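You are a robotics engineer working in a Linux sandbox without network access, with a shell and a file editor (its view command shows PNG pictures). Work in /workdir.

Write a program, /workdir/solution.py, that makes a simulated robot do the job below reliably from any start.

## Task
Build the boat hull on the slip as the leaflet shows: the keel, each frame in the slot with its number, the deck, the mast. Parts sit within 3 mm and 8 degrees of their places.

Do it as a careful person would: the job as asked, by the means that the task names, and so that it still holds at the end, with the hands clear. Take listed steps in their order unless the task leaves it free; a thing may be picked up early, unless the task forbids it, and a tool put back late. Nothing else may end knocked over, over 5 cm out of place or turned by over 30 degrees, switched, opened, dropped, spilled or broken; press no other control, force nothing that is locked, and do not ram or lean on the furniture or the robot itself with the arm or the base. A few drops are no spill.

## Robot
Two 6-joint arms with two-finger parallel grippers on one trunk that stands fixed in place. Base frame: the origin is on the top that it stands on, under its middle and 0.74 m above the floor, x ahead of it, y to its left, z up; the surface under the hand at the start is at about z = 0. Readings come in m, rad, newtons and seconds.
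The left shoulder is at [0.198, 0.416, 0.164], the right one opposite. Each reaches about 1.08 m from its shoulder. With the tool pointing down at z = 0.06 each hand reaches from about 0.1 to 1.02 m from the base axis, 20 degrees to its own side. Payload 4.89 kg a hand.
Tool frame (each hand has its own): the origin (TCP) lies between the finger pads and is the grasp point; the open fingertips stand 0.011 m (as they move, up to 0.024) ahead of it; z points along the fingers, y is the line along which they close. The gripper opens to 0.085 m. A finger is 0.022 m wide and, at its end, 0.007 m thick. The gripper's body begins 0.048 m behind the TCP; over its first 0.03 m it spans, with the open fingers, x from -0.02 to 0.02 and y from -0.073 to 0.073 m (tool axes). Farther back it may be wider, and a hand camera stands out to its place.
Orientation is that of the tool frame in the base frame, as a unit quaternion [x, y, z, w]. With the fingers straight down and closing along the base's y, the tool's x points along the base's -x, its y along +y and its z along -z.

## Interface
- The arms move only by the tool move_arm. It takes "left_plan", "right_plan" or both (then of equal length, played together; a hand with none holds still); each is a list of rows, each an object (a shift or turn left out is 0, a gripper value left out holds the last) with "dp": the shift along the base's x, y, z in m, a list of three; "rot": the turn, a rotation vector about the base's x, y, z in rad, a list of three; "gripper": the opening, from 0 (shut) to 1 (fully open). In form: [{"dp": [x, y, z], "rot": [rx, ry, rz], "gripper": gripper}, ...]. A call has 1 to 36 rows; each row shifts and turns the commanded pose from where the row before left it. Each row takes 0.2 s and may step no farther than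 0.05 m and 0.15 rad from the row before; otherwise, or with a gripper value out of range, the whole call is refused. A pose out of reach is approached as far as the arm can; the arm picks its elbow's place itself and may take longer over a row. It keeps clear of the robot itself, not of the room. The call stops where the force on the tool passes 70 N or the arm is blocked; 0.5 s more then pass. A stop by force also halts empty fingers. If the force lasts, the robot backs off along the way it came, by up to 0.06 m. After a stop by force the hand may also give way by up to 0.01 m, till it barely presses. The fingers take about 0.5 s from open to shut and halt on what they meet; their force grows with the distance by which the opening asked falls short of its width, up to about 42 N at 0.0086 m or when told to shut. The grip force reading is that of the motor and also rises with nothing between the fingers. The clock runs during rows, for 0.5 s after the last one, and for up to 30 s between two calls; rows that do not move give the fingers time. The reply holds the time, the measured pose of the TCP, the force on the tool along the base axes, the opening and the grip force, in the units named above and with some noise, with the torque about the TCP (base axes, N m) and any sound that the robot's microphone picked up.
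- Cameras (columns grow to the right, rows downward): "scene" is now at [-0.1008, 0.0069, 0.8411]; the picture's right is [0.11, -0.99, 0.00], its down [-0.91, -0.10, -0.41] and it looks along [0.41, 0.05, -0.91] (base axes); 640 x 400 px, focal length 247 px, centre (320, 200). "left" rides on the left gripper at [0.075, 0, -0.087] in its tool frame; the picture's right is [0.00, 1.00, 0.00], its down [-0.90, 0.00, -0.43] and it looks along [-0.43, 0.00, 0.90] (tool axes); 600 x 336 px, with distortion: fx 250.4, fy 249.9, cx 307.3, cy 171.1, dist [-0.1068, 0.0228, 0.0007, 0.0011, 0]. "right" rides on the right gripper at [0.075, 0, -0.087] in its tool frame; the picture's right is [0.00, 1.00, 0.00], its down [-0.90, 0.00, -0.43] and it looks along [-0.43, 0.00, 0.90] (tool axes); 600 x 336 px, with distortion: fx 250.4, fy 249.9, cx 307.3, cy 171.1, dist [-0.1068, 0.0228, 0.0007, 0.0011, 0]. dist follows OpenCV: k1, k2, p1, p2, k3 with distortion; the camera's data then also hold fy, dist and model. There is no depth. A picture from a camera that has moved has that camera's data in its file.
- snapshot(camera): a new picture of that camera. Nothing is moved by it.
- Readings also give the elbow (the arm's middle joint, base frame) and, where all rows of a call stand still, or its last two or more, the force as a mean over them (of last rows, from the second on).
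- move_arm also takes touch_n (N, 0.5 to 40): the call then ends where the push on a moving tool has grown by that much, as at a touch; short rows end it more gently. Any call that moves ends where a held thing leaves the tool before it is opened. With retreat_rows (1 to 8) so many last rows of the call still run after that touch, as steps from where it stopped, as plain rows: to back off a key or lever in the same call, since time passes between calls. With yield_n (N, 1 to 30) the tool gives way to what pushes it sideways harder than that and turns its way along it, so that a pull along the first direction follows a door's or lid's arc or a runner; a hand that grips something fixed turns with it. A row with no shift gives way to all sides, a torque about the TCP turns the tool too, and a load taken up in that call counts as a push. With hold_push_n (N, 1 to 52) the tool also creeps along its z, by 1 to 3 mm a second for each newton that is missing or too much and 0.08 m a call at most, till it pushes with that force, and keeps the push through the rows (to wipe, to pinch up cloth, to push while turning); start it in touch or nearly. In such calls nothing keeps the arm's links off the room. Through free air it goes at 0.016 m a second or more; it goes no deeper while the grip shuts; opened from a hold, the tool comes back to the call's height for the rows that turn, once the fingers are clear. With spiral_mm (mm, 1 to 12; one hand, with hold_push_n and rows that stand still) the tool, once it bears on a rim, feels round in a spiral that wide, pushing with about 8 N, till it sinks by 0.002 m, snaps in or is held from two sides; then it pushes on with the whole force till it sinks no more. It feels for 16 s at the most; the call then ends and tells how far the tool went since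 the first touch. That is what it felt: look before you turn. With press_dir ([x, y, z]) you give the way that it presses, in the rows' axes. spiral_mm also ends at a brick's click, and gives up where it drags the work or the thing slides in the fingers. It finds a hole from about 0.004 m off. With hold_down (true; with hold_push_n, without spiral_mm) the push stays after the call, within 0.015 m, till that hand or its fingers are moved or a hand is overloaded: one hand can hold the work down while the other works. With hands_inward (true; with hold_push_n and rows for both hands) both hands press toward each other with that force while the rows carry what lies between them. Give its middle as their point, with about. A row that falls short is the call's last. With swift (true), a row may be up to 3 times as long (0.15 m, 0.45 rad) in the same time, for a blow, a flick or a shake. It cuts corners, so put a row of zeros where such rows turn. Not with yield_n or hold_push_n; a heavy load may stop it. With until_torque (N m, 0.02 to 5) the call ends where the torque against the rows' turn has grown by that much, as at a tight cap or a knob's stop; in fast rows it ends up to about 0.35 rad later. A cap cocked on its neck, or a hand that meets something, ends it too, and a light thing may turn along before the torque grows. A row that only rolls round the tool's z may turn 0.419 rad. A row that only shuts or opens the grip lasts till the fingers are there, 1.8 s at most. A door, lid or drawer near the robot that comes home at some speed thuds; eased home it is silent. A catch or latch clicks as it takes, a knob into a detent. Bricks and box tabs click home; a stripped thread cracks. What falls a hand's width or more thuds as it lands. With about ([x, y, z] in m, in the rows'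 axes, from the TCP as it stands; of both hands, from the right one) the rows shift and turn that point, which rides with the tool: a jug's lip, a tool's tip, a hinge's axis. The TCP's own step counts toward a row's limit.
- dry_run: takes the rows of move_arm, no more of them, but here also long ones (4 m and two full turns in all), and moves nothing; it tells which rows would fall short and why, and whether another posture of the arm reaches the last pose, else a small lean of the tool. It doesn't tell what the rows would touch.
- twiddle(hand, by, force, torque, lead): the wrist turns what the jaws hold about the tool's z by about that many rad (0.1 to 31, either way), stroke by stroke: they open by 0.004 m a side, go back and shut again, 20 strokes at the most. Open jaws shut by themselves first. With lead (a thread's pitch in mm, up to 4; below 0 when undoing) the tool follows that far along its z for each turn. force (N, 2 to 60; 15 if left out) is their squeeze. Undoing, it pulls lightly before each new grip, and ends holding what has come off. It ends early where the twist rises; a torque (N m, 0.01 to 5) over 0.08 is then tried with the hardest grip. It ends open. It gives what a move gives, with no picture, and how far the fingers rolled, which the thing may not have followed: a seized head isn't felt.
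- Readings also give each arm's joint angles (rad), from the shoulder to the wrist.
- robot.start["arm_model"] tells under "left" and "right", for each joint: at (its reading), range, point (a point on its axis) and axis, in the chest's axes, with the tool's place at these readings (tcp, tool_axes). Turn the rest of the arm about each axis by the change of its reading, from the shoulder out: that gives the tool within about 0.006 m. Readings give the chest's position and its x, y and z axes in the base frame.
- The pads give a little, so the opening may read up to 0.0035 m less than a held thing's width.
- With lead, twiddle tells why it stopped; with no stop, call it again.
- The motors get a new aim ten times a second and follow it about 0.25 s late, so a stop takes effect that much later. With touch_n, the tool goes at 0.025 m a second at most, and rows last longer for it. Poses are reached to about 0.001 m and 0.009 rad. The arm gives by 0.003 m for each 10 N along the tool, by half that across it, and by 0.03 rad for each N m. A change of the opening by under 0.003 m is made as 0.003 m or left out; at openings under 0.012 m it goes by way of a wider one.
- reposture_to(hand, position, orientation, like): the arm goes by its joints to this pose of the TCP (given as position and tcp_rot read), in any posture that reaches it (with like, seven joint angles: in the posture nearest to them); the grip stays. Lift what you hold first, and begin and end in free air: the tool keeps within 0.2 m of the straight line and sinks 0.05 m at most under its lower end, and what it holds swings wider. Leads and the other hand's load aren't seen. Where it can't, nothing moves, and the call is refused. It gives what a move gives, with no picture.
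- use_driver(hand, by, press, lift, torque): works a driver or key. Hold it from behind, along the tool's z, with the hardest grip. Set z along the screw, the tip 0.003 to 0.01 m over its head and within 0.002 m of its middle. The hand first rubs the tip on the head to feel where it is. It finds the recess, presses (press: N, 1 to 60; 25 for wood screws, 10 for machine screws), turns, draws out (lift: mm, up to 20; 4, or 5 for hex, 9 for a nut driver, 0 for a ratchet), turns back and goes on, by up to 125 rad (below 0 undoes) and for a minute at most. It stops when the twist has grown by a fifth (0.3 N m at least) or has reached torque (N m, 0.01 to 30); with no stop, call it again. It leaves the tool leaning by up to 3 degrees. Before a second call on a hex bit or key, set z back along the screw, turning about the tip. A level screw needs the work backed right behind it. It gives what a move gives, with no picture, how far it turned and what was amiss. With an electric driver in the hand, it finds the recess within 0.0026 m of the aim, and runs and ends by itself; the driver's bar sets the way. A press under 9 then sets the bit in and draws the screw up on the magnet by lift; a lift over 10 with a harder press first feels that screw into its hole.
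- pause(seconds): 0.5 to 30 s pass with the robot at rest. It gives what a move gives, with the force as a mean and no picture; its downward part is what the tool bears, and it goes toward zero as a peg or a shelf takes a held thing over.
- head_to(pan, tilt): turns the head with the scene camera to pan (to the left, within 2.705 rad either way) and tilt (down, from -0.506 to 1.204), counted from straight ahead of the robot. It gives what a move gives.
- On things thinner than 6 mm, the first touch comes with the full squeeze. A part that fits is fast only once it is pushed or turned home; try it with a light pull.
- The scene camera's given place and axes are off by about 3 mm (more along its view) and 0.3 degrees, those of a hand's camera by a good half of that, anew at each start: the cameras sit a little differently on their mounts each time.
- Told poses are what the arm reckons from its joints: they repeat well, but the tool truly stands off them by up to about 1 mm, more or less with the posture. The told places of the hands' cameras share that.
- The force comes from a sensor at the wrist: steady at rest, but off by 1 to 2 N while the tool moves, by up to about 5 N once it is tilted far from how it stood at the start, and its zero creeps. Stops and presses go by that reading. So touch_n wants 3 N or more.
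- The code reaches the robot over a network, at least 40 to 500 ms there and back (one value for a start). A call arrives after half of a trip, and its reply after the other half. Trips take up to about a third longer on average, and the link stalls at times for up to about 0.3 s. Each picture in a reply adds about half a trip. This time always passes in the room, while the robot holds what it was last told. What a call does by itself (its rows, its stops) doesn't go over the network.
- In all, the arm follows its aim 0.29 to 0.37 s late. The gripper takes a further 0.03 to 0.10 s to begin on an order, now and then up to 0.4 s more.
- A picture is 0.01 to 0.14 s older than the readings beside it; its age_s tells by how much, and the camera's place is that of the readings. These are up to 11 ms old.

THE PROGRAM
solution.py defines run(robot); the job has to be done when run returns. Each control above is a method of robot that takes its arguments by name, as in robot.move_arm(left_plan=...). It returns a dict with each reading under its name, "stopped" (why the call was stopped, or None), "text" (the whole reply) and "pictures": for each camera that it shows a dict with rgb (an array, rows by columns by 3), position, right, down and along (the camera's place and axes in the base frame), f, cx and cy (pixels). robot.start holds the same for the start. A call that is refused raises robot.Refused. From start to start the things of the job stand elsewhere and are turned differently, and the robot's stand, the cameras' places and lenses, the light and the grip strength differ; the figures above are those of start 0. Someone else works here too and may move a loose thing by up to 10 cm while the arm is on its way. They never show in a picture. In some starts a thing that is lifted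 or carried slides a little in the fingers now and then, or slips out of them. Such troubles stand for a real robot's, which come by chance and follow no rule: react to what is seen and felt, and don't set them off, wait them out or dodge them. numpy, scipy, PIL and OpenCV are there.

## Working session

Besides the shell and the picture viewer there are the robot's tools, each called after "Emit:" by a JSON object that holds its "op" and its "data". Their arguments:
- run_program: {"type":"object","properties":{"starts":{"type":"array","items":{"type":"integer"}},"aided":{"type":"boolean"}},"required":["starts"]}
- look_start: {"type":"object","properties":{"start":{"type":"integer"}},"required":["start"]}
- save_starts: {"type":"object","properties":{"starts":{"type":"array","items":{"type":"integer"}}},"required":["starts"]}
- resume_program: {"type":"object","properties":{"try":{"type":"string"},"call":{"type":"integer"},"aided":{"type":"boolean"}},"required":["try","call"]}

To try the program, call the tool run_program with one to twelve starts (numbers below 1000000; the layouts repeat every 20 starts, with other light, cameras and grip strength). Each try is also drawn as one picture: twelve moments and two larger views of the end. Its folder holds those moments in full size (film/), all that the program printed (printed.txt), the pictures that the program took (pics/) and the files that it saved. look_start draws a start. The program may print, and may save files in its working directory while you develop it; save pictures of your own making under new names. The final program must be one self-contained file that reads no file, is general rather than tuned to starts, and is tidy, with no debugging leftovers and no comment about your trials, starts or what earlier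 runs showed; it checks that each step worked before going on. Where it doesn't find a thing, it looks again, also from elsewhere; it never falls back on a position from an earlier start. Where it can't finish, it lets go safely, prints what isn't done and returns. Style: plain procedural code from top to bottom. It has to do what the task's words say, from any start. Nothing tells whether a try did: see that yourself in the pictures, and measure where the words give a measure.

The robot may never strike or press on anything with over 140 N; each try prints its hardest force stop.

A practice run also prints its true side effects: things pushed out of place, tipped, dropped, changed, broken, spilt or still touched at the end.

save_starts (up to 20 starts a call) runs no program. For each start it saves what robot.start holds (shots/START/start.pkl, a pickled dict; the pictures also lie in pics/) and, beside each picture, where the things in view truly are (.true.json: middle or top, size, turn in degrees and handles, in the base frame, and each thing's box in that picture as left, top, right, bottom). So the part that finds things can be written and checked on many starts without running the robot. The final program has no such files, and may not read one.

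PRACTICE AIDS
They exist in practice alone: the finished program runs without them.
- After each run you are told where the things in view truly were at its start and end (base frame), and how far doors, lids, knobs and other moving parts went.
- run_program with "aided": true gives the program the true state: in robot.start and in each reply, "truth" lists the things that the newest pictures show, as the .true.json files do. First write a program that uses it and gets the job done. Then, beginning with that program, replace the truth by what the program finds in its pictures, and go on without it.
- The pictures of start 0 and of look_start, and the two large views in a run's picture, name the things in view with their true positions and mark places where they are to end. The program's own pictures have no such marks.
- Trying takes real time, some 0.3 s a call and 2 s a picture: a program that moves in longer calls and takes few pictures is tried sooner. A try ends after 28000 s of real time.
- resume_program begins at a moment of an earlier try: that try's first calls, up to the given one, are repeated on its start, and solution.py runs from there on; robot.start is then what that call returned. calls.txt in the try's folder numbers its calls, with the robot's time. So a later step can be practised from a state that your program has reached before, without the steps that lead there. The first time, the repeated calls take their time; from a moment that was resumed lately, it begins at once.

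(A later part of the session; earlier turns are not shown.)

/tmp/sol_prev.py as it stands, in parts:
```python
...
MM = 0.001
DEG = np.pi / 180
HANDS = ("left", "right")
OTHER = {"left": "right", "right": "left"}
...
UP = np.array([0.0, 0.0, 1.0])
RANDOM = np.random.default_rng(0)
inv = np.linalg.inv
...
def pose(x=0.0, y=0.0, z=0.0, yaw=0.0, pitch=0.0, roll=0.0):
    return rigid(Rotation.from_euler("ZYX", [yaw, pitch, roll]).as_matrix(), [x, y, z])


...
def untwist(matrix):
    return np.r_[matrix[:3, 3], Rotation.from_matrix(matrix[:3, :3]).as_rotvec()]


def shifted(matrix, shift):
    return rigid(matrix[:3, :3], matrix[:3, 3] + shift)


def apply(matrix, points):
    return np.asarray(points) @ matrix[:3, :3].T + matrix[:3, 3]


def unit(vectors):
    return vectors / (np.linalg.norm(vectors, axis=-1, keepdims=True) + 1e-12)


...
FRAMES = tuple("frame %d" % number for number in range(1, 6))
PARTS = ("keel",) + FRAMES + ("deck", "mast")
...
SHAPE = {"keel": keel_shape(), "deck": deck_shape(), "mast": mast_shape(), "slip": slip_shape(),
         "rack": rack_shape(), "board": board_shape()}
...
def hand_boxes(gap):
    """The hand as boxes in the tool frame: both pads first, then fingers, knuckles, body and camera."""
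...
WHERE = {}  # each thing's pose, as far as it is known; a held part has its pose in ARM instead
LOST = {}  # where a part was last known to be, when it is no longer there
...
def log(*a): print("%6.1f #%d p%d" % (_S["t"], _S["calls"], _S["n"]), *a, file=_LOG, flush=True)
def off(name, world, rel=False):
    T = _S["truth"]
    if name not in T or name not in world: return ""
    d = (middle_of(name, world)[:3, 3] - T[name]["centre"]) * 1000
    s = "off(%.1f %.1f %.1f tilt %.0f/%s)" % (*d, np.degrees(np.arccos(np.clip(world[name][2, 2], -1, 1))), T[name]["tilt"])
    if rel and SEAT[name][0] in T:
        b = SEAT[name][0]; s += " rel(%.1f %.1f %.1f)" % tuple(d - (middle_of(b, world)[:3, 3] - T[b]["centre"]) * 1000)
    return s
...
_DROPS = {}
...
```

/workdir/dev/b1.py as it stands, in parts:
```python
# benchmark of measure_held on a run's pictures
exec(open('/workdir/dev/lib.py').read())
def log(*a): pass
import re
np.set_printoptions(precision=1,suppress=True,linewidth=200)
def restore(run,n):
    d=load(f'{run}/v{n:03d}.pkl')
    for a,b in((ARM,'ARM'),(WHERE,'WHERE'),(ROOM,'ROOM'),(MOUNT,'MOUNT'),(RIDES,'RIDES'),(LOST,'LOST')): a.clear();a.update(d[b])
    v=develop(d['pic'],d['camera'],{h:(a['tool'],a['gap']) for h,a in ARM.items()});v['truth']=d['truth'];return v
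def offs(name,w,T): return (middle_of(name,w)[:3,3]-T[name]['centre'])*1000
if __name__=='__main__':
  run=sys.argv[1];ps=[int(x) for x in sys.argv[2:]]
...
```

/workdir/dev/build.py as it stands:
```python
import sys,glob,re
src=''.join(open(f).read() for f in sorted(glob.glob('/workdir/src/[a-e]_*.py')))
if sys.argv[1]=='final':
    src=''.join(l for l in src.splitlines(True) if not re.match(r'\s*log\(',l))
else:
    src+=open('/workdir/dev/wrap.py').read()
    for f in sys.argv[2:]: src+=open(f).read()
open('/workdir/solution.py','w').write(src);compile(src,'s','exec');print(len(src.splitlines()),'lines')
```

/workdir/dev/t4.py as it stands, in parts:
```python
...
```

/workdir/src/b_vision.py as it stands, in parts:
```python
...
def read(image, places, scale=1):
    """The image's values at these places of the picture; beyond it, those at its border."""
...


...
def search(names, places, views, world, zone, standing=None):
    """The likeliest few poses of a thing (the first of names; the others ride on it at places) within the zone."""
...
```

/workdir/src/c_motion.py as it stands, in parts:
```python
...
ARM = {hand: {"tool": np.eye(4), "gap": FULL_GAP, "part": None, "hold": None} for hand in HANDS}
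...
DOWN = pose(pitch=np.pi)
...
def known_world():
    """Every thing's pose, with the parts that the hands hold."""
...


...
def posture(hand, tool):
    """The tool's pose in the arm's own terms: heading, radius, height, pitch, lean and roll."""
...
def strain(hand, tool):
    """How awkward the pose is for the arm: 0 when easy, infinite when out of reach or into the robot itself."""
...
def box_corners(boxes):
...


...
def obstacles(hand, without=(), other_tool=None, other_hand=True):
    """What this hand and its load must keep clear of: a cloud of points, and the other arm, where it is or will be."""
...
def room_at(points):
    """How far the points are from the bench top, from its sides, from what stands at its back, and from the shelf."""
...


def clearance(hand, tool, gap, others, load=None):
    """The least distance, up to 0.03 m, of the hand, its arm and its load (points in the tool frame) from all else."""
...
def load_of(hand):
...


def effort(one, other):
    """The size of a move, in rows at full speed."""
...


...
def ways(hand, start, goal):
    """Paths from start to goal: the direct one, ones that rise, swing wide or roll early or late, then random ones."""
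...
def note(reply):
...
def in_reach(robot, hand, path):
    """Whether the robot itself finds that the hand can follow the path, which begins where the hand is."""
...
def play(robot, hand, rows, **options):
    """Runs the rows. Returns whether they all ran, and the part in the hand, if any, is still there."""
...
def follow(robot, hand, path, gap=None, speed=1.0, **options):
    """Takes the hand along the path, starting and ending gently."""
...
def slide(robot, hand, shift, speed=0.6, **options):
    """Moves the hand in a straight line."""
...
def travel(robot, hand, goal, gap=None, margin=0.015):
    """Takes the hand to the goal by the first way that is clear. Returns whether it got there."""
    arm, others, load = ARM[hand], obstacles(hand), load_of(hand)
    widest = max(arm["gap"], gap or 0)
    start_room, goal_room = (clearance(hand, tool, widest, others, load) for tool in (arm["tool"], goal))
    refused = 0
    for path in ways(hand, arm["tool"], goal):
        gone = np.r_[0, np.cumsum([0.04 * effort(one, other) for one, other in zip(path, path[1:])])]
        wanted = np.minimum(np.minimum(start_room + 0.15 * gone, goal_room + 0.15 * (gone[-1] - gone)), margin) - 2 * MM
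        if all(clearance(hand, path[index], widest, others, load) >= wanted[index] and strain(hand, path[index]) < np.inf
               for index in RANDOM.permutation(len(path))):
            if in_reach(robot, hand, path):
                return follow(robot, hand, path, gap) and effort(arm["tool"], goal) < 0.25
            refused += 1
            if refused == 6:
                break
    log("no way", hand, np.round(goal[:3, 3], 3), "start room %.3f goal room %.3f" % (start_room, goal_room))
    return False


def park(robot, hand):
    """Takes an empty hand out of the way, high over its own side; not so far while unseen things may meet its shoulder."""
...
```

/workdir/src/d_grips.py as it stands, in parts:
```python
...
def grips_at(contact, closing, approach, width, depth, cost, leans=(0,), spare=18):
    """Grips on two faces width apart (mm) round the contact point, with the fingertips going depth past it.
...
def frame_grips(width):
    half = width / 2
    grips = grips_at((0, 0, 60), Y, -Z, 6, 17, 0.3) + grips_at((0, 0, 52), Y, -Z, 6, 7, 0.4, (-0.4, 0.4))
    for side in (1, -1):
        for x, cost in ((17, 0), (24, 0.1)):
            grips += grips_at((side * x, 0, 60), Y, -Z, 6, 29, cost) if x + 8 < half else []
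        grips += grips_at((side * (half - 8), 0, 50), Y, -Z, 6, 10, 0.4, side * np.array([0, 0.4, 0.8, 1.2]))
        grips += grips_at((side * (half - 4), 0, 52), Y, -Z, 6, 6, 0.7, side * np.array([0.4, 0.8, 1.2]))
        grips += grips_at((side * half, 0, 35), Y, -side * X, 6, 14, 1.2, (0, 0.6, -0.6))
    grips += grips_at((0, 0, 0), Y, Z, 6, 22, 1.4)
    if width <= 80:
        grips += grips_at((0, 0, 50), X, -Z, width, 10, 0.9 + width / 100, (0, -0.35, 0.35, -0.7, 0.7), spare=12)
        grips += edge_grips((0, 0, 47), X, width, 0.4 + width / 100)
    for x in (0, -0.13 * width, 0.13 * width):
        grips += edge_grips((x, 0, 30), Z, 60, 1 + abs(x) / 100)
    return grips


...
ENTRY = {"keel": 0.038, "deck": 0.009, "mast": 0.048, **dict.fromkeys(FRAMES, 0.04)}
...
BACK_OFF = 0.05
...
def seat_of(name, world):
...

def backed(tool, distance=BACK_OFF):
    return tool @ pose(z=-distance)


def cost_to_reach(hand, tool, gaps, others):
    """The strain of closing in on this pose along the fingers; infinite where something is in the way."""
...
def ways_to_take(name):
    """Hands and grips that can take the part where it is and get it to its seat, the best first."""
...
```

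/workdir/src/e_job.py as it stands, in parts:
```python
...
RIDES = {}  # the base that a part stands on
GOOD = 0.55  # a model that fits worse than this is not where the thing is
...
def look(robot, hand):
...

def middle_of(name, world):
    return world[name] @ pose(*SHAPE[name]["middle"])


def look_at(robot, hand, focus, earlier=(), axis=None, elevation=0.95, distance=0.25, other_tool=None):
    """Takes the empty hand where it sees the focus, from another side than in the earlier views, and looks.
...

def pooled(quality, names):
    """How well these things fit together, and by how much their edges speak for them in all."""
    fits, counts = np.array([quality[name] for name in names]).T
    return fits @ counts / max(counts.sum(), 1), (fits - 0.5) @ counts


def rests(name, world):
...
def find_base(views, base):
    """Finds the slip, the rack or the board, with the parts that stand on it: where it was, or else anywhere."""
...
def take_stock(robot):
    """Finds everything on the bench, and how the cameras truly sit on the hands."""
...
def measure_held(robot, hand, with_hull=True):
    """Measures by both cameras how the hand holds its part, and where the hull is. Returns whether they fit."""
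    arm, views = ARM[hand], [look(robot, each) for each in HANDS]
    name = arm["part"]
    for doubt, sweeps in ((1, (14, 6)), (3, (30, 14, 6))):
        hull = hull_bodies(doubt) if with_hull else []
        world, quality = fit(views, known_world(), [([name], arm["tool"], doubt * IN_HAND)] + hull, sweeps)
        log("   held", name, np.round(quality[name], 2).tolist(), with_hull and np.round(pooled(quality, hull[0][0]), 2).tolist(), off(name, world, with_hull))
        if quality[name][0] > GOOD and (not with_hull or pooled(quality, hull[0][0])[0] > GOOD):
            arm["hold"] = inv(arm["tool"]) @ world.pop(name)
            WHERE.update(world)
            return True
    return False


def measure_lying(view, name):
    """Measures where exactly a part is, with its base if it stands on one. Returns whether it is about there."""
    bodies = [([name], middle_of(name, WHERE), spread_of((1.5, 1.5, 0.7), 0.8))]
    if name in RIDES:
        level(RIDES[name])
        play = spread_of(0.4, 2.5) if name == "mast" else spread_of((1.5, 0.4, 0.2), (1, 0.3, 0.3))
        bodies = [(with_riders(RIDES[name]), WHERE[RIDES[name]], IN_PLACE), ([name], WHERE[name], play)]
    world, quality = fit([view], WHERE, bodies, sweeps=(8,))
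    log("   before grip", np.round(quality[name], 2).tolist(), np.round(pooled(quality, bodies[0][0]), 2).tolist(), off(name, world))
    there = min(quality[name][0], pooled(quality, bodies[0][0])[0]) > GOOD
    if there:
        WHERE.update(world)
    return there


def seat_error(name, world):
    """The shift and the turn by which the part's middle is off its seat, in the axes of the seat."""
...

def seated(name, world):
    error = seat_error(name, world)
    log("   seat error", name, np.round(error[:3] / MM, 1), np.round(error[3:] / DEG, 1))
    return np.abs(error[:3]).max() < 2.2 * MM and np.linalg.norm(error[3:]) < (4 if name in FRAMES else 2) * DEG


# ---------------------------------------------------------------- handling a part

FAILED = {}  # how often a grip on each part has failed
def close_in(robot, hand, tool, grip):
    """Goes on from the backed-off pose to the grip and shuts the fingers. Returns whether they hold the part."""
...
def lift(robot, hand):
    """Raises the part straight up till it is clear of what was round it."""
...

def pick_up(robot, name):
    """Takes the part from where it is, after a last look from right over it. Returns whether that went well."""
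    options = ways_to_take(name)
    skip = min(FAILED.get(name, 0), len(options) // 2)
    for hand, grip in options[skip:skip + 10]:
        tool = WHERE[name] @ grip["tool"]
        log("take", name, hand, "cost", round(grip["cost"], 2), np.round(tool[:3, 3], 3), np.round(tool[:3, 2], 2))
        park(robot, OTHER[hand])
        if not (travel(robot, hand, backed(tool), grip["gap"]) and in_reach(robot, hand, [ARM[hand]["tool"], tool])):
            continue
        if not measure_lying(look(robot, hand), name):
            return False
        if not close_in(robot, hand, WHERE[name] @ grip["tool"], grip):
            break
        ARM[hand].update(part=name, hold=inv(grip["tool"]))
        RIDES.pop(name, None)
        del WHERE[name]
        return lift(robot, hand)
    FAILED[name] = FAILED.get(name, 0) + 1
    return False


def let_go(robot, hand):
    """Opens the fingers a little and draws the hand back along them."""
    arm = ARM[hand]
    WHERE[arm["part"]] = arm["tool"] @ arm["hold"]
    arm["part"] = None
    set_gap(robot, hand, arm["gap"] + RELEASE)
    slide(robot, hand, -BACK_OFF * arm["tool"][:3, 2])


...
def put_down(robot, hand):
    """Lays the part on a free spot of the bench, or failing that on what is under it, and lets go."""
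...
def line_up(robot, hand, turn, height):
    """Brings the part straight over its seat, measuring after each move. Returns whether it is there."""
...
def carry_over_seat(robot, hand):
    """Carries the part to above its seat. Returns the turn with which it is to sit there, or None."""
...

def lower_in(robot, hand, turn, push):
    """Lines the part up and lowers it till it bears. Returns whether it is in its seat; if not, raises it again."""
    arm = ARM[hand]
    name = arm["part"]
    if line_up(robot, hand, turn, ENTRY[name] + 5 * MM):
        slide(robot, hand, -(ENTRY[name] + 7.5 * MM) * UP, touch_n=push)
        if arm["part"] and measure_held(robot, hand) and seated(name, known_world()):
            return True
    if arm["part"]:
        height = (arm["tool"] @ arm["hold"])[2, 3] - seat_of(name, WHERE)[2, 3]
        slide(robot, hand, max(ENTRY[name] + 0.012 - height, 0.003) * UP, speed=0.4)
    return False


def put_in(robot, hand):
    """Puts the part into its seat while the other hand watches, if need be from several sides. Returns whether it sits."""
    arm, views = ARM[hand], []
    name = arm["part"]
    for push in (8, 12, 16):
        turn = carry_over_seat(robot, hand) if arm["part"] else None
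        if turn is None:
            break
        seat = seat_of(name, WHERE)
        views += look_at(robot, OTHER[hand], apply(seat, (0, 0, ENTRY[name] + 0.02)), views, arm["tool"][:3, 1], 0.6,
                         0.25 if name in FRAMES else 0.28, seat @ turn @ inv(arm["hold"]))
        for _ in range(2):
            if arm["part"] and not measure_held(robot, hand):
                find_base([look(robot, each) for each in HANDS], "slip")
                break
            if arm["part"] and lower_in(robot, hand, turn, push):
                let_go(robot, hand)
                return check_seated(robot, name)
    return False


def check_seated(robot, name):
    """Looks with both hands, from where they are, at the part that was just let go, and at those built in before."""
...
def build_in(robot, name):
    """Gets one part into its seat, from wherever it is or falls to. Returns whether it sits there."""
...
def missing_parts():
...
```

```bash
cd /workdir && cat > dev/ed.py <<'E'
def sub(f,a,b,n=1):
    p='/workdir/src/'+f;s=open(p).read();assert s.count(a)>=1,(f,a);assert n!=1 or s.count(a)==1,(f,a,s.count(a));open(p,'w').write(s.replace(a,b))
def func(f,name,text):
    import re
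    p='/workdir/src/'+f;s=open(p).read();m=re.search(r'^def %s\(.*?(?=\n\n\n|\n*\Z)'%name,s,re.S|re.M);assert m,name
    open(p,'w').write(s[:m.start()]+text.strip('\n')+s[m.end():])
E
python3 - <<'E'
exec(open('/workdir/dev/ed.py').read())
sub('d_grips.py','''    grips = grips_at((0, 0, 60), Y, -Z, 6, 17, 0.3) + grips_at((0, 0, 52), Y, -Z, 6, 7, 0.4, (-0.4, 0.4))
    for side in (1, -1):
        for x, cost in ((17, 0), (24, 0.1)):''','''    grips = grips_at((0, 0, 60), Y, -Z, 6, 18, 0) + grips_at((0, 0, 52), Y, -Z, 6, 7, 0.2, (-0.4, 0.4))
    for side in (1, -1):
        for x, cost in ((17, 0.5), (24, 0.6)):''')
sub('d_grips.py','Y, -Z, 6, 10, 0.4, side','Y, -Z, 6, 10, 0.7, side')
sub('d_grips.py','Y, -Z, 6, 6, 0.7, side','Y, -Z, 6, 6, 0.9, side')
s=open('/workdir/src/d_grips.py').read().rstrip('\n')+'''


def ways_out(name, others):
    """Level shifts that would take a lying part into the open, with the least rubbing on other things first."""
    cloud = apply(WHERE[name], SHAPE[name]["cloud"][::2])
    from_above, options = cKDTree(others["cloud"][:, :2]), []
    for angle, length in itertools.product(np.arange(16) * np.pi / 8, (0.04, 0.07, 0.1, 0.14)):
        shift = length * np.array([np.cos(angle), np.sin(angle), 0])
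        passed = cloud + np.arange(0.005, length, 0.005)[:, None, None] * unit(shift) + 1.5 * MM * UP
        rubbing = (others["tree"].query(passed, distance_upper_bound=3 * MM)[0] < 1).sum() / len(cloud)
        end = (cloud + shift) * (1, 1, 0)
        room = min(from_above.query(end[:, :2])[0].min(), room_at(end + 0.04 * UP).min(), end[:, 0].min() - 0.1, 0.035)
        options.append((3 * rubbing + 5 * length - 50 * room, shift))
    return [shift for _, shift in sorted(options, key=lambda option: option[0])]


def ways_to_drag(name):
    """Hands, poses that set their shut fingertips on a part, and the shifts that then draw it out, the best first."""
    others = obstacles("left", (name,), other_hand=False)
    cloud, middle = apply(WHERE[name], SHAPE[name]["cloud"]), middle_of(name, WHERE)[:3, 3]
    around = cKDTree(cloud[:, :2]).query_ball_point(cloud[:, :2], 0.009)
    tops = [point for point, near in zip(cloud, around) if cloud[near, 2].max() < point[2] + 3.5 * MM]
    spots, options = [], []
    for point in sorted(tops, key=lambda top: np.linalg.norm(top - middle)):
        spots += [point] if all(np.linalg.norm(point - spot) > 0.011 for spot in spots) else []
    for (rank, shift), spot, lean, roll, hand in itertools.product(
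            enumerate(ways_out(name, others)[:5]), spots[:14], (0, 0.35, 0.7), np.arange(4) * np.pi / 2, HANDS):
        tool = pose(yaw=np.arctan2(shift[1], shift[0]), pitch=lean) @ pose(yaw=roll) @ DOWN
        tips = apply(tool, box_corners(hand_boxes(0)[:2]) * MM)
        tool[:3, 3] = spot - tips[tips[:, 2] < tips[:, 2].min() + MM].mean(0)
        cost = strain(hand, tool) + 0.25 * rank + 25 * np.linalg.norm(spot - middle) + 0.5 * lean
        options += [(cost + 0.1 * abs(posture(hand, tool)[5]), hand, tool, shift)] if cost < np.inf else []
    for _, hand, tool, shift in sorted(options, key=lambda option: option[0]):
        if cost_to_reach(hand, tool, (0,), others) < np.inf and all(
                clearance(hand, shifted(tool, share * shift), 0, others) > MM for share in (0.1, 0.3, 0.6, 1)):
            yield hand, tool, shift
'''
open('/workdir/src/d_grips.py','w').write(s)
sub('e_job.py','''def middle_of(name, world):
    return world[name] @ pose(*SHAPE[name]["middle"])


''','')
sub('d_grips.py','''def backed(''','''def middle_of(name, world):
    return world[name] @ pose(*SHAPE[name]["middle"])


def backed(''')
func('e_job.py','pooled','''
def pooled(quality, names):
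    """How well these things fit together, and by how much their edges speak for them in all."""
    fits, counts = np.array([quality[name] for name in names]).T
    return fits @ counts / max(counts.sum(), 1), np.maximum(fits - 0.35, 0) ** 2 @ counts
''')
func('e_job.py','seated','''
def seated(name, world):
    """Whether the part is in its seat: its middle in place, hardly turned, and none of its corners standing proud."""
    error = seat_error(name, world)
    proud = error[2] + np.cross(error[3:], SHAPE[name]["edges"][:, 0] - SHAPE[name]["middle"])[:, 2].max()
    log("   seat error", name, np.round(error[:3] / MM, 1), np.round(error[3:] / DEG, 1), "proud %.1f" % (proud / MM))
    return np.abs(error[:3]).max() < 2.7 * MM and np.linalg.norm(error[3:]) < 4 * DEG and proud < 3.2 * MM
''')
sub('e_job.py','''    there = min(quality[name][0], pooled(quality, bodies[0][0])[0]) > GOOD
''','''    there = pooled(quality, bodies[0][0])[0] > GOOD and (quality[name][0] > GOOD or quality[name][1] < 60)
''')
sub('e_job.py','''def let_go(''','''def drag_out(robot, name):
    """Presses the shut fingertips on a part that lies where no grip can get it, and draws it into the open."""
    for hand, tool, shift in itertools.islice(ways_to_drag(name), 6):
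        log("drag", name, hand, np.round(tool[:3, 3], 3), np.round(tool[:3, 2], 2), np.round(shift, 3))
        park(robot, OTHER[hand])
        if travel(robot, hand, backed(tool), 0) and in_reach(robot, hand, [ARM[hand]["tool"], tool, shifted(tool, shift)]):
            slide(robot, hand, (BACK_OFF + 8 * MM) * tool[:3, 2], touch_n=4)
            slide(robot, hand, shift, speed=0.15, hold_push_n=7, press_dir=[0, 0, -1])
            slide(robot, hand, -BACK_OFF * tool[:3, 2])
            WHERE[name] = shifted(WHERE[name], shift)
            return


def let_go(''')
func('e_job.py','pick_up','''
def pick_up(robot, name):
    """Takes the part from where it is, after a last look from right over it. Returns whether that went well."""
    options, failed = ways_to_take(name), FAILED.get(name, 0)
    if name not in RIDES and (not options or failed % 3 == 2):
        drag_out(robot, name)
        options = []
    for hand, grip in options[min(failed, len(options) // 2):][:10]:
        tool = WHERE[name] @ grip["tool"]
        log("take", name, hand, "cost", round(grip["cost"], 2), np.round(tool[:3, 3], 3), np.round(tool[:3, 2], 2))
        park(robot, OTHER[hand])
        if not (travel(robot, hand, backed(tool), grip["gap"]) and in_reach(robot, hand, [ARM[hand]["tool"], tool])):
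            continue
        if not (measure_lying(look(robot, hand), name) and close_in(robot, hand, WHERE[name] @ grip["tool"], grip)):
            break
        ARM[hand].update(part=name, hold=inv(grip["tool"]))
        RIDES.pop(name, None)
        del WHERE[name]
        return lift(robot, hand)
    FAILED[name] = failed + 1
    return False
''')
func('e_job.py','lower_in','''
def height_over_seat(hand):
    arm = ARM[hand]
    return (arm["tool"] @ arm["hold"])[2, 3] - seat_of(arm["part"], WHERE)[2, 3]


def lower_in(robot, hand, turn):
    """Lines the part up and lowers it till it bears. Returns whether it is in its seat; if not, raises it again."""
    arm = ARM[hand]
    name = arm["part"]
    if line_up(robot, hand, turn, ENTRY[name] + 5 * MM):
        centred = np.linalg.norm(apply(inv(arm["hold"]), (0, 0, 0.015))[:2]) < 8 * MM
        slide(robot, hand, -(ENTRY[name] + 7.5 * MM) * UP, touch_n=16 if centred else 8)
        if arm["part"] and height_over_seat(hand) > 2.5 * MM:
            log("   spiral from", round(height_over_seat(hand) / MM, 1), "centred", centred)
            play(robot, hand, [{}] * 3, hold_push_n=14 if centred else 9, spiral_mm=2, press_dir=[0, 0, -1])
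        if arm["part"] and measure_held(robot, hand) and seated(name, known_world()):
            return True
    if arm["part"]:
        slide(robot, hand, max(ENTRY[name] + 0.012 - height_over_seat(hand), 0.003) * UP, speed=0.4)
    return False
''')
func('e_job.py','put_in','''
def put_in(robot, hand):
    """Puts the part into its seat while the other hand watches, if need be from several sides. Returns whether it sits."""
    arm, views = ARM[hand], []
    name = arm["part"]
    for _ in range(3):
        turn = carry_over_seat(robot, hand) if arm["part"] else None
        if turn is None:
            break
        seat = seat_of(name, WHERE)
        watching = look_at(robot, OTHER[hand], apply(seat, (0, 0, ENTRY[name] + 0.02)), views, arm["tool"][:3, 1], 0.6,
                           0.25 if name in FRAMES else 0.28, seat @ turn @ inv(arm["hold"]))
        views += watching
        for _ in range(2 if watching else 0):
            if arm["part"] and not measure_held(robot, hand):
                find_base([look(robot, each) for each in HANDS], "slip")
                break
            if arm["part"] and lower_in(robot, hand, turn):
                let_go(robot, hand)
                return check_seated(robot, name)
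    return False
''')
sub('e_job.py','''off(name, world, with_hull))
''','''off(name, world, with_hull), "slid", np.round(untwist(inv(arm["tool"]) @ world[name] @ inv(arm["hold"]))[:3] / MM, 1))
''')
sub('c_motion.py','''            if in_reach(robot, hand, path):
                return follow(robot, hand, path, gap) and effort(arm["tool"], goal) < 0.25
''','''            if in_reach(robot, hand, path):
                return follow(robot, hand, path, gap) and effort(arm["tool"], goal) < 0.25 or turn_back(robot, hand, path, load)
''')
E
grep -n "def travel" -A22 src/c_motion.py
```

```text
260:def travel(robot, hand, goal, gap=None, margin=0.015):
261-    """Takes the hand to the goal by the first way that is clear. Returns whether it got there."""
262-    arm, others, load = ARM[hand], obstacles(hand), load_of(hand)
263-    widest = max(arm["gap"], gap or 0)
264-    start_room, goal_room = (clearance(hand, tool, widest, others, load) for tool in (arm["tool"], goal))
265-    refused = 0
266-    for path in ways(hand, arm["tool"], goal):
267-        gone = np.r_[0, np.cumsum([0.04 * effort(one, other) for one, other in zip(path, path[1:])])]
268-        wanted = np.minimum(np.minimum(start_room + 0.15 * gone, goal_room + 0.15 * (gone[-1] - gone)), margin) - 2 * MM
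269-        if all(clearance(hand, path[index], widest, others, load) >= wanted[index] and strain(hand, path[index]) < np.inf
270-               for index in RANDOM.permutation(len(path))):
271-            if in_reach(robot, hand, path):
272-                return follow(robot, hand, path, gap) and effort(arm["tool"], goal) < 0.25 or turn_back(robot, hand, path, load)
273-            refused += 1
274-            if refused == 6:
275-                break
276-    log("no way", hand, np.round(goal[:3, 3], 3), "start room %.3f goal room %.3f" % (start_room, goal_room))
277-    return False
278-
279-
280-def park(robot, hand):
281-    """Takes an empty hand out of the way, high over its own side; not so far while unseen things may meet its shoulder."""
282-    others = obstacles(hand)
```

```bash
cd /workdir && python3 - <<'E'
exec(open('/workdir/dev/ed.py').read())
func('c_motion.py','travel','''
def find_way(robot, hand, goal, gap, margin):
    """The first path to the goal that keeps the margin, or less of it near its ends. None where there is none."""
    start, others, load = ARM[hand]["tool"], obstacles(hand), load_of(hand)
    start_room, goal_room = (clearance(hand, tool, gap, others, load) for tool in (start, goal))
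    refused = 0
    for path in ways(hand, start, goal):
        gone = np.r_[0, np.cumsum([0.04 * effort(one, other) for one, other in zip(path, path[1:])])]
        wanted = np.minimum(np.minimum(start_room + 0.15 * gone, goal_room + 0.15 * (gone[-1] - gone)), margin) - 2 * MM
        if all(clearance(hand, path[index], gap, others, load) >= wanted[index] and strain(hand, path[index]) < np.inf
               for index in RANDOM.permutation(len(path))):
            if in_reach(robot, hand, path):
                return path
            refused += 1
            if refused == 6:
                break
    log("no way", hand, np.round(goal[:3, 3], 3), "start room %.3f goal room %.3f" % (start_room, goal_room))
    return None


def travel(robot, hand, goal, gap=None, margin=0.015):
    """Takes the hand to the goal; where it meets something, it goes back a little. Returns whether it got there."""
    arm, part = ARM[hand], ARM[hand]["part"]
    path = find_way(robot, hand, goal, max(arm["gap"], gap or 0), margin)
    if path and follow(robot, hand, path, gap):
        return effort(arm["tool"], goal) < 0.25
    if path and arm["part"] == part:
        reached = int(np.argmin([effort(arm["tool"], tool) for tool in path]))
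        follow(robot, hand, [arm["tool"]] + path[max(reached - 4, 0):reached + 1][::-1], speed=0.5)
    return False
''')
E
cat > dev/t6.py <<'E'
exec(open('/workdir/dev/t4.py').read())
np.set_printoptions(precision=3)
t0=time.time()
print(ways_out(name,obstacles('left',(name,),other_hand=False))[:5],time.time()-t0)
for hand,t,s in itertools.islice(ways_to_drag(name),6):
    print(hand,t[:3,3],t[:3,2],t[:3,1],s,time.time()-t0)
E
python3 dev/t6.py 010_start0 "frame 4" 139 144 1; cat dev/t3.py | head -30
```

```text
   candidate frame 4 [0.3 0.1 0. ] [0.95, 63.96] [-0.5 -2.1 -2.8] tilt 79/75 True
   candidate frame 4 [0.3 0.1 0. ] [0.97, 81.66] [-0.6 -1.2 -1.3] tilt 74/75 True
   candidate frame 4 [0.3 0.1 0. ] [0.84, 34.45] [ 0.1 -2.7 -6. ] tilt 95/75 True
   candidate frame 4 [0.3 0.1 0. ] [0.61, 13.13] [ 0.7 -2.3 -3.5] tilt 98/75 True
True [-0.6 -1.2 -1.3] tilt 74/75 4s
[array([-0.027,  0.065,  0.   ]), array([0.  , 0.07, 0.  ]), array([-0.049,  0.049,  0.   ]), array([-0.038,  0.092,  0.   ]), array([0. , 0.1, 0. ])] 0.19616913795471191
right [0.304 0.141 0.037] [ 0.131 -0.317 -0.939] [-0.359  0.868 -0.343] [-0.027  0.065  0.   ] 1.0401055812835693
right [0.306 0.137 0.039] [ 0.131 -0.317 -0.939] [-0.924 -0.383  0.   ] [-0.027  0.065  0.   ] 1.134321928024292
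left [0.295 0.144 0.034] [ 0. -0. -1.] [0.924 0.383 0.   ] [-0.027  0.065  0.   ] 1.179197072982788
right [0.295 0.144 0.034] [-0.  0. -1.] [-0.924 -0.383  0.   ] [-0.027  0.065  0.   ] 1.242997646331787
right [0.305 0.139 0.036] [ 0.  0. -1.] [-1.  0.  0.] [0.   0.07 0.  ] 1.278355360031128
left [0.31  0.149 0.034] [ 0. -0. -1.] [0.924 0.383 0.   ] [-0.027  0.065  0.   ] 1.3030037879943848
log=print
exec(open('/workdir/dev/lib.py').read())
print({k:len(v) for k,v in GRIPS.items()})
T=pose(.3,.2,.1,1,.3,.2)@DOWN
for h in HANDS: print(np.abs(tool_at(h,posture(h,T))-T).max())
st=load('/workdir/shots/0/start.pkl');note(st)
for h in HANDS: print(links(h,ARM[h]['tool'])[1][0],st[h+'_elbow'],posture(h,ARM[h]['tool']),st[h+'_joint angles'])
log=lambda *a:0
for s in range(20):
    V,T=start_views(s)
    ROOM.update(sides=(-0.62,0.7) if s==0 else (-0.72,0.7),y=np.array([0.]),far=np.array([0.75]))
    if 'board' in T:
        for k in ON_BOARD: T.setdefault(k,T['board']@ON_BOARD[k])
    WHERE.clear();WHERE.update(T);out=[];t=time.time()
    for n in PARTS:
        if n in WHERE:
            o=ways_to_take(n)
            if o:
                h,g=o[0];tool=WHERE[n]@g['tool']
                out.append('%s:%s%.1f/%d%s'%(n[-1] if n in FRAMES else n[0],h[0],g['cost'],len(o),'' if ways_to_seat(h,n,inv(g['tool']),g['width'],obstacles(h,(n,),False)) else 'HO'))
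            else: out.append(n+' NONE')
        WHERE[n]=seat_of(n,WHERE)
    print(s,' '.join(out),'%.1fs'%(time.time()-t))
```

```bash
cd /workdir && cat > dev/x3.py <<'E'

def _setup(robot):
    rng=np.random.default_rng(int(abs(robot.start["pictures"]["scene"]["rgb"].astype(int).sum()))%100000)
    for part in _WHICH: _DROPS[part]=[(rng.uniform(0.1,1.0),7)]
def _run(robot):
    note(robot.start)
    if not take_stock(robot): return print("no stock")
    for name in PARTS:
        if not build_in(robot,name):
            print("FAILED",name)
            if name in("keel","deck"): break
            for hand in HANDS:
                if ARM[hand]["part"]: put_down(robot,hand)
            LOST.pop(name,None)
    for hand in HANDS: park(robot,hand)
    print("missing",missing_parts())
_WHICH=PARTS
E
python3 dev/build.py dev
```

```text
1728 lines
```

Emit:
{"op": "run_program", "data": {"starts": [0,1,2,3,4,6], "aided": true}}

```text
start 0: the program ran to its end; ended at 837 s after 521 calls; force stops 0; side effects: none; picture: runs/014_start0/film.png
truly, at the start (base frame, m): building slip middle [0.254, 0.055, 0.025], turned 21.0 degrees; boat keel middle [0.311, -0.145, 0.051], turned -8.0 degrees; bow frame middle [0.35, 0.434, 0.038], turned -91.0 degrees; fore frame middle [0.212, 0.436, 0.038], turned -91.0 degrees; midship frame middle [0.396, 0.434, 0.038], turned -91.0 degrees; aft frame middle [0.304, 0.435, 0.038], turned -91.0 degrees; stern frame middle [0.258, 0.435, 0.038], turned -91.0 degrees; boat deck middle [0.296, -0.236, 0.021], turned 172.0 degrees; boat mast middle [0.165, -0.272, 0.099], turned -98.0 degrees; leaflet middle [0.566, 0.163, 0.133], turned -95.0 degrees; leaflet middle [0.519, 1.035, 0.303], turned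 -90.0 degrees; keel and deck board middle [0.301, -0.21, 0.017], turned -98.0 degrees
truly, at the end (base frame, m): building slip middle [0.254, 0.055, 0.025], turned 21.0 degrees; boat keel middle [0.282, -0.015, 0.026], turned 13.0 degrees; bow frame middle [0.361, -0.003, 0.023], turned 83.0 degrees; fore frame middle [0.422, 0.061, 0.013], turned 176.0 degrees; midship frame middle [0.396, 0.434, 0.038], turned -91.0 degrees; aft frame middle [0.304, 0.435, 0.038], turned -91.0 degrees; stern frame middle [0.258, 0.435, 0.038], turned -91.0 degrees; boat deck middle [0.296, -0.236, 0.021], turned 172.0 degrees; boat mast middle [0.165, -0.272, 0.099], turned -98.0 degrees; frame rack board middle [0.304, 0.435, 0.016], turned -91.0 degrees; leaflet middle [0.566, 0.163, 0.133], turned -95.0 degrees; keel and deck board middle [0.301, -0.21, 0.017], turned -98.0 degrees; lime spindle blank middle [0.613, -0.35, 0.023], turned -169.0 degrees; cherry spindle blank middle [0.605, -0.435, 0.018], turned 174.0 degrees; walnut spindle blank middle [0.59, -0.51, 0.021], turned -178.0 degrees; pear bowl blank middle [0.63, 0.565, 0.021], turned -171.0 degrees
Not done: frame 2, frame 3, frame 4, frame 5, deck, mast.

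start 1: the program ran to its end; ended at 767 s after 473 calls; force stops 0; side effects: none; picture: runs/014_start1/film.png
truly, at the start (base frame, m): building slip middle [0.288, -0.024, 0.025], turned 142.0 degrees; boat keel middle [0.363, -0.233, 0.051], turned -5.0 degrees; bow frame middle [0.398, 0.326, 0.038], turned -78.0 degrees; fore frame middle [0.263, 0.298, 0.038], turned -78.0 degrees; midship frame middle [0.443, 0.336, 0.038], turned -78.0 degrees; aft frame middle [0.353, 0.317, 0.038], turned -78.0 degrees; stern frame middle [0.308, 0.307, 0.038], turned -78.0 degrees; boat deck middle [0.354, -0.326, 0.021], turned 175.0 degrees; boat mast middle [0.225, -0.368, 0.099], turned -95.0 degrees; leaflet middle [0.628, 0.038, 0.133], turned -90.0 degrees; oak bowl blank middle [0.665, 0.585, 0.017], turned -126.0 degrees; pear bowl blank middle [0.68, 0.465, 0.021], turned -171.0 degrees; leaflet middle [0.569, 0.935, 0.303], turned -90.0 degrees; keel and deck board middle [0.357, -0.299, 0.017], turned -95.0 degrees
truly, at the end (base frame, m): building slip middle [0.288, -0.024, 0.025], turned 142.0 degrees; boat keel middle [0.283, -0.021, 0.055], turned 142.0 degrees; bow frame middle [0.221, 0.028, 0.058], turned -128.0 degrees; fore frame middle [0.256, 0.001, 0.058], turned -128.0 degrees; midship frame middle [0.291, -0.026, 0.058], turned -128.0 degrees; aft frame middle [0.325, -0.053, 0.058], turned -128.0 degrees; stern frame middle [0.36, -0.08, 0.058], turned -128.0 degrees; boat deck middle [0.283, -0.02, 0.101], turned 142.0 degrees; boat mast middle [0.273, -0.012, 0.135], turned 43.0 degrees; frame rack board middle [0.354, 0.317, 0.016], turned -78.0 degrees; keel and deck board middle [0.357, -0.299, 0.017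], turned -95.0 degrees; lime spindle blank middle [0.663, -0.45, 0.023], turned -169.0 degrees; pear bowl blank middle [0.68, 0.465, 0.021], turned -171.0 degrees; cherry spindle blank middle [0.655, -0.535, 0.018], turned 174.0 degrees
The hull is built.

start 2: the program ran to its end; ended at 816 s after 426 calls; force stops 0; side effects: none; picture: runs/014_start2/film.png
truly, at the start (base frame, m): building slip middle [0.319, 0.055, 0.025], turned 171.0 degrees; boat keel middle [0.352, -0.23, 0.051], turned 1.0 degrees; bow frame middle [0.385, 0.287, 0.038], turned -115.0 degrees; fore frame middle [0.26, 0.344, 0.038], turned -115.0 degrees; midship frame middle [0.427, 0.268, 0.038], turned -115.0 degrees; aft frame middle [0.343, 0.306, 0.038], turned -115.0 degrees; stern frame middle [0.301, 0.325, 0.038], turned -115.0 degrees; boat deck middle [0.351, -0.323, 0.021], turned -179.0 degrees; boat mast middle [0.226, -0.377, 0.099], turned -90.0 degrees; leaflet middle [0.615, 0.083, 0.133], turned -96.0 degrees; pear bowl blank middle [0.68, 0.465, 0.021], turned -171.0 degrees; oak bowl blank middle [0.665, 0.585, 0.017], turned -126.0 degrees; leaflet middle [0.569, 0.935, 0.303], turned -90.0 degrees
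truly, at the end (base frame, m): building slip middle [0.319, 0.055, 0.025], turned 171.0 degrees; boat keel middle [0.313, 0.055, 0.055], turned 171.0 degrees; bow frame middle [0.235, 0.067, 0.058], turned 81.0 degrees; fore frame middle [0.279, 0.06, 0.058], turned -99.0 degrees; midship frame middle [0.322, 0.054, 0.058], turned 81.0 degrees; aft frame middle [0.366, 0.047, 0.058], turned 81.0 degrees; stern frame middle [0.409, 0.041, 0.058], turned 81.0 degrees; boat deck middle [0.313, 0.055, 0.101], turned 172.0 degrees; boat mast middle [0.3, 0.058, 0.135], turned -138.0 degrees; frame rack board middle [0.341, 0.307, 0.016], turned -115.0 degrees; keel and deck board middle [0.351, -0.297, 0.017], turned -89.0 degrees; lime spindle blank middle [0.663, -0.45, 0.023], turned -169.0 degrees; leaflet middle [0.615, 0.083, 0.133], turned -96.0 degrees; pear bowl blank middle [0.68, 0.465, 0.021], turned -171.0 degrees; cherry spindle blank middle [0.655, -0.535, 0.018], turned 174.0 degrees
The hull is built.

start 3: the program ran to its end; ended at 392 s after 302 calls; force stops 0; side effects: none; picture: runs/014_start3/film.png
truly, at the start (base frame, m): building slip middle [0.318, -0.011, 0.025], turned 18.0 degrees; boat keel middle [0.344, -0.224, 0.051], turned 5.0 degrees; bow frame middle [0.382, 0.244, 0.038], turned -91.0 degrees; fore frame middle [0.244, 0.247, 0.038], turned -91.0 degrees; midship frame middle [0.428, 0.243, 0.038], turned -91.0 degrees; aft frame middle [0.336, 0.245, 0.038], turned -91.0 degrees; stern frame middle [0.29, 0.246, 0.038], turned -91.0 degrees; boat deck middle [0.41, -0.378, 0.021], turned -31.0 degrees; boat mast middle [0.231, -0.381, 0.099], turned -85.0 degrees; leaflet middle [0.633, 0.11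, 0.133], turned -91.0 degrees; pear bowl blank middle [0.68, 0.465, 0.021], turned -171.0 degrees; frame rack board middle [0.336, 0.245, 0.016], turned -91.0 degrees; keel and deck board middle [0.349, -0.29, 0.017], turned -85.0 degrees; oak bowl blank middle [0.665, 0.585, 0.017], turned -126.0 degrees; lime spindle blank middle [0.663, -0.45, 0.023], turned -169.0 degrees
truly, at the end (base frame, m): building slip middle [0.318, -0.011, 0.025], turned 18.0 degrees; boat keel middle [0.322, -0.01, 0.055], turned 18.0 degrees; bow frame middle [0.398, 0.015, 0.058], turned -72.0 degrees; fore frame middle [0.355, 0.001, 0.058], turned -72.0 degrees; midship frame middle [0.314, -0.013, 0.058], turned -72.0 degrees; aft frame middle [0.272, -0.026, 0.058], turned -72.0 degrees; stern frame middle [0.23, -0.04, 0.058], turned -72.0 degrees; boat deck middle [0.322, -0.01, 0.101], turned 18.0 degrees; boat mast middle [0.332, -0.005, 0.135], turned -12.0 degrees; keel and deck board middle [0.349, -0.29, 0.017], turned -85.0 degrees; frame rack board middle [0.335, 0.245, 0.016], turned -91.0 degrees; lime spindle blank middle [0.663, -0.45, 0.023], turned -169.0 degrees; leaflet middle [0.633, 0.11, 0.133], turned -91.0 degrees; pear bowl blank middle [0.68, 0.465, 0.021], turned -171.0 degrees; cherry spindle blank middle [0.655, -0.535, 0.018], turned 174.0 degrees
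The hull is built.

start 4: the program ran to its end; ended at 837 s after 469 calls; force stops 0; side effects: none; picture: runs/014_start4/film.png
truly, at the start (base frame, m): building slip middle [0.342, -0.001, 0.025], turned -59.0 degrees; boat keel middle [0.347, -0.22, 0.051], turned 3.0 degrees; bow frame middle [0.39, 0.288, 0.038], turned -112.0 degrees; fore frame middle [0.262, 0.341, 0.038], turned -112.0 degrees; midship frame middle [0.432, 0.271, 0.038], turned -112.0 degrees; aft frame middle [0.347, 0.306, 0.038], turned -112.0 degrees; stern frame middle [0.305, 0.323, 0.038], turned -112.0 degrees; boat deck middle [0.351, -0.313, 0.021], turned -177.0 degrees; boat mast middle [0.229, -0.373, 0.099], turned -87.0 degrees; leaflet middle [0.628, 0.002, 0.133], turned -89.0 degrees; frame rack board middle [0.347, 0.306, 0.016], turned -112.0 degrees; pear bowl blank middle [0.68, 0.465, 0.021], turned -171.0 degrees; keel and deck board middle [0.35, -0.286, 0.017], turned -87.0 degrees
truly, at the end (base frame, m): building slip middle [0.343, -0.001, 0.025], turned -59.0 degrees; boat keel middle [0.346, -0.006, 0.055], turned -59.0 degrees; bow frame middle [0.387, -0.073, 0.058], turned -148.0 degrees; fore frame middle [0.364, -0.035, 0.058], turned 31.0 degrees; midship frame middle [0.341, 0.002, 0.058], turned -149.0 degrees; aft frame middle [0.318, 0.04, 0.058], turned -149.0 degrees; stern frame middle [0.295, 0.077, 0.058], turned -148.0 degrees; boat deck middle [0.346, -0.006, 0.101], turned -58.0 degrees; boat mast middle [0.352, -0.018, 0.135], turned 2.0 degrees; frame rack board middle [0.346, 0.306, 0.016], turned -112.0 degrees; keel and deck board middle [0.35, -0.286, 0.017], turned -87.0 degrees; lime spindle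 blank middle [0.663, -0.45, 0.023], turned -169.0 degrees; pear bowl blank middle [0.68, 0.465, 0.021], turned -171.0 degrees; cherry spindle blank middle [0.655, -0.535, 0.018], turned 174.0 degrees
The hull is built.

start 6: the program ran to its end; ended at 931 s after 540 calls; force stops 0; side effects: none; picture: runs/014_start6/film.png
truly, at the start (base frame, m): building slip middle [0.319, 0.002, 0.025], turned 153.0 degrees; boat keel middle [0.337, -0.213, 0.051], turned -2.0 degrees; bow frame middle [0.397, 0.307, 0.038], turned -85.0 degrees; fore frame middle [0.259, 0.295, 0.038], turned -85.0 degrees; midship frame middle [0.443, 0.311, 0.038], turned -85.0 degrees; aft frame middle [0.351, 0.303, 0.038], turned -85.0 degrees; stern frame middle [0.305, 0.299, 0.038], turned -85.0 degrees; boat deck middle [0.394, -0.338, 0.021], turned 1.0 degrees; boat mast middle [0.205, -0.355, 0.099], turned -92.0 degrees; leaflet middle [0.635, -0.024, 0.133], turned -89.0 degrees; pear bowl blank middle [0.68, 0.465, 0.021], turned -171.0 degrees; frame rack board middle [0.351, 0.303, 0.016], turned -85.0 degrees; oak bowl blank middle [0.665, 0.585, 0.017], turned -126.0 degrees; keel and deck board middle [0.334, -0.279, 0.017], turned -92.0 degrees
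truly, at the end (base frame, m): building slip middle [0.319, 0.002, 0.025], turned 153.0 degrees; boat keel middle [0.315, 0.004, 0.055], turned 153.0 degrees; bow frame middle [0.244, 0.04, 0.058], turned -117.0 degrees; fore frame middle [0.284, 0.019, 0.058], turned -117.0 degrees; midship frame middle [0.323, -0.001, 0.058], turned -117.0 degrees; aft frame middle [0.362, -0.021, 0.058], turned -117.0 degrees; stern frame middle [0.401, -0.041, 0.058], turned -117.0 degrees; boat deck middle [0.314, 0.004, 0.101], turned 153.0 degrees; boat mast middle [0.303, 0.01, 0.135], turned -84.0 degrees; frame rack board middle [0.35, 0.303, 0.016], turned -85.0 degrees; keel and deck board middle [0.334, -0.279, 0.017], turned -92.0 degrees; lime spindle blank middle [0.663, -0.45, 0.023], turned -169.0 degrees; pear bowl blank middle [0.68, 0.465, 0.021], turned -171.0 degrees; cherry spindle blank middle [0.655, -0.535, 0.018], turned 174.0 degrees
The hull is built.
```

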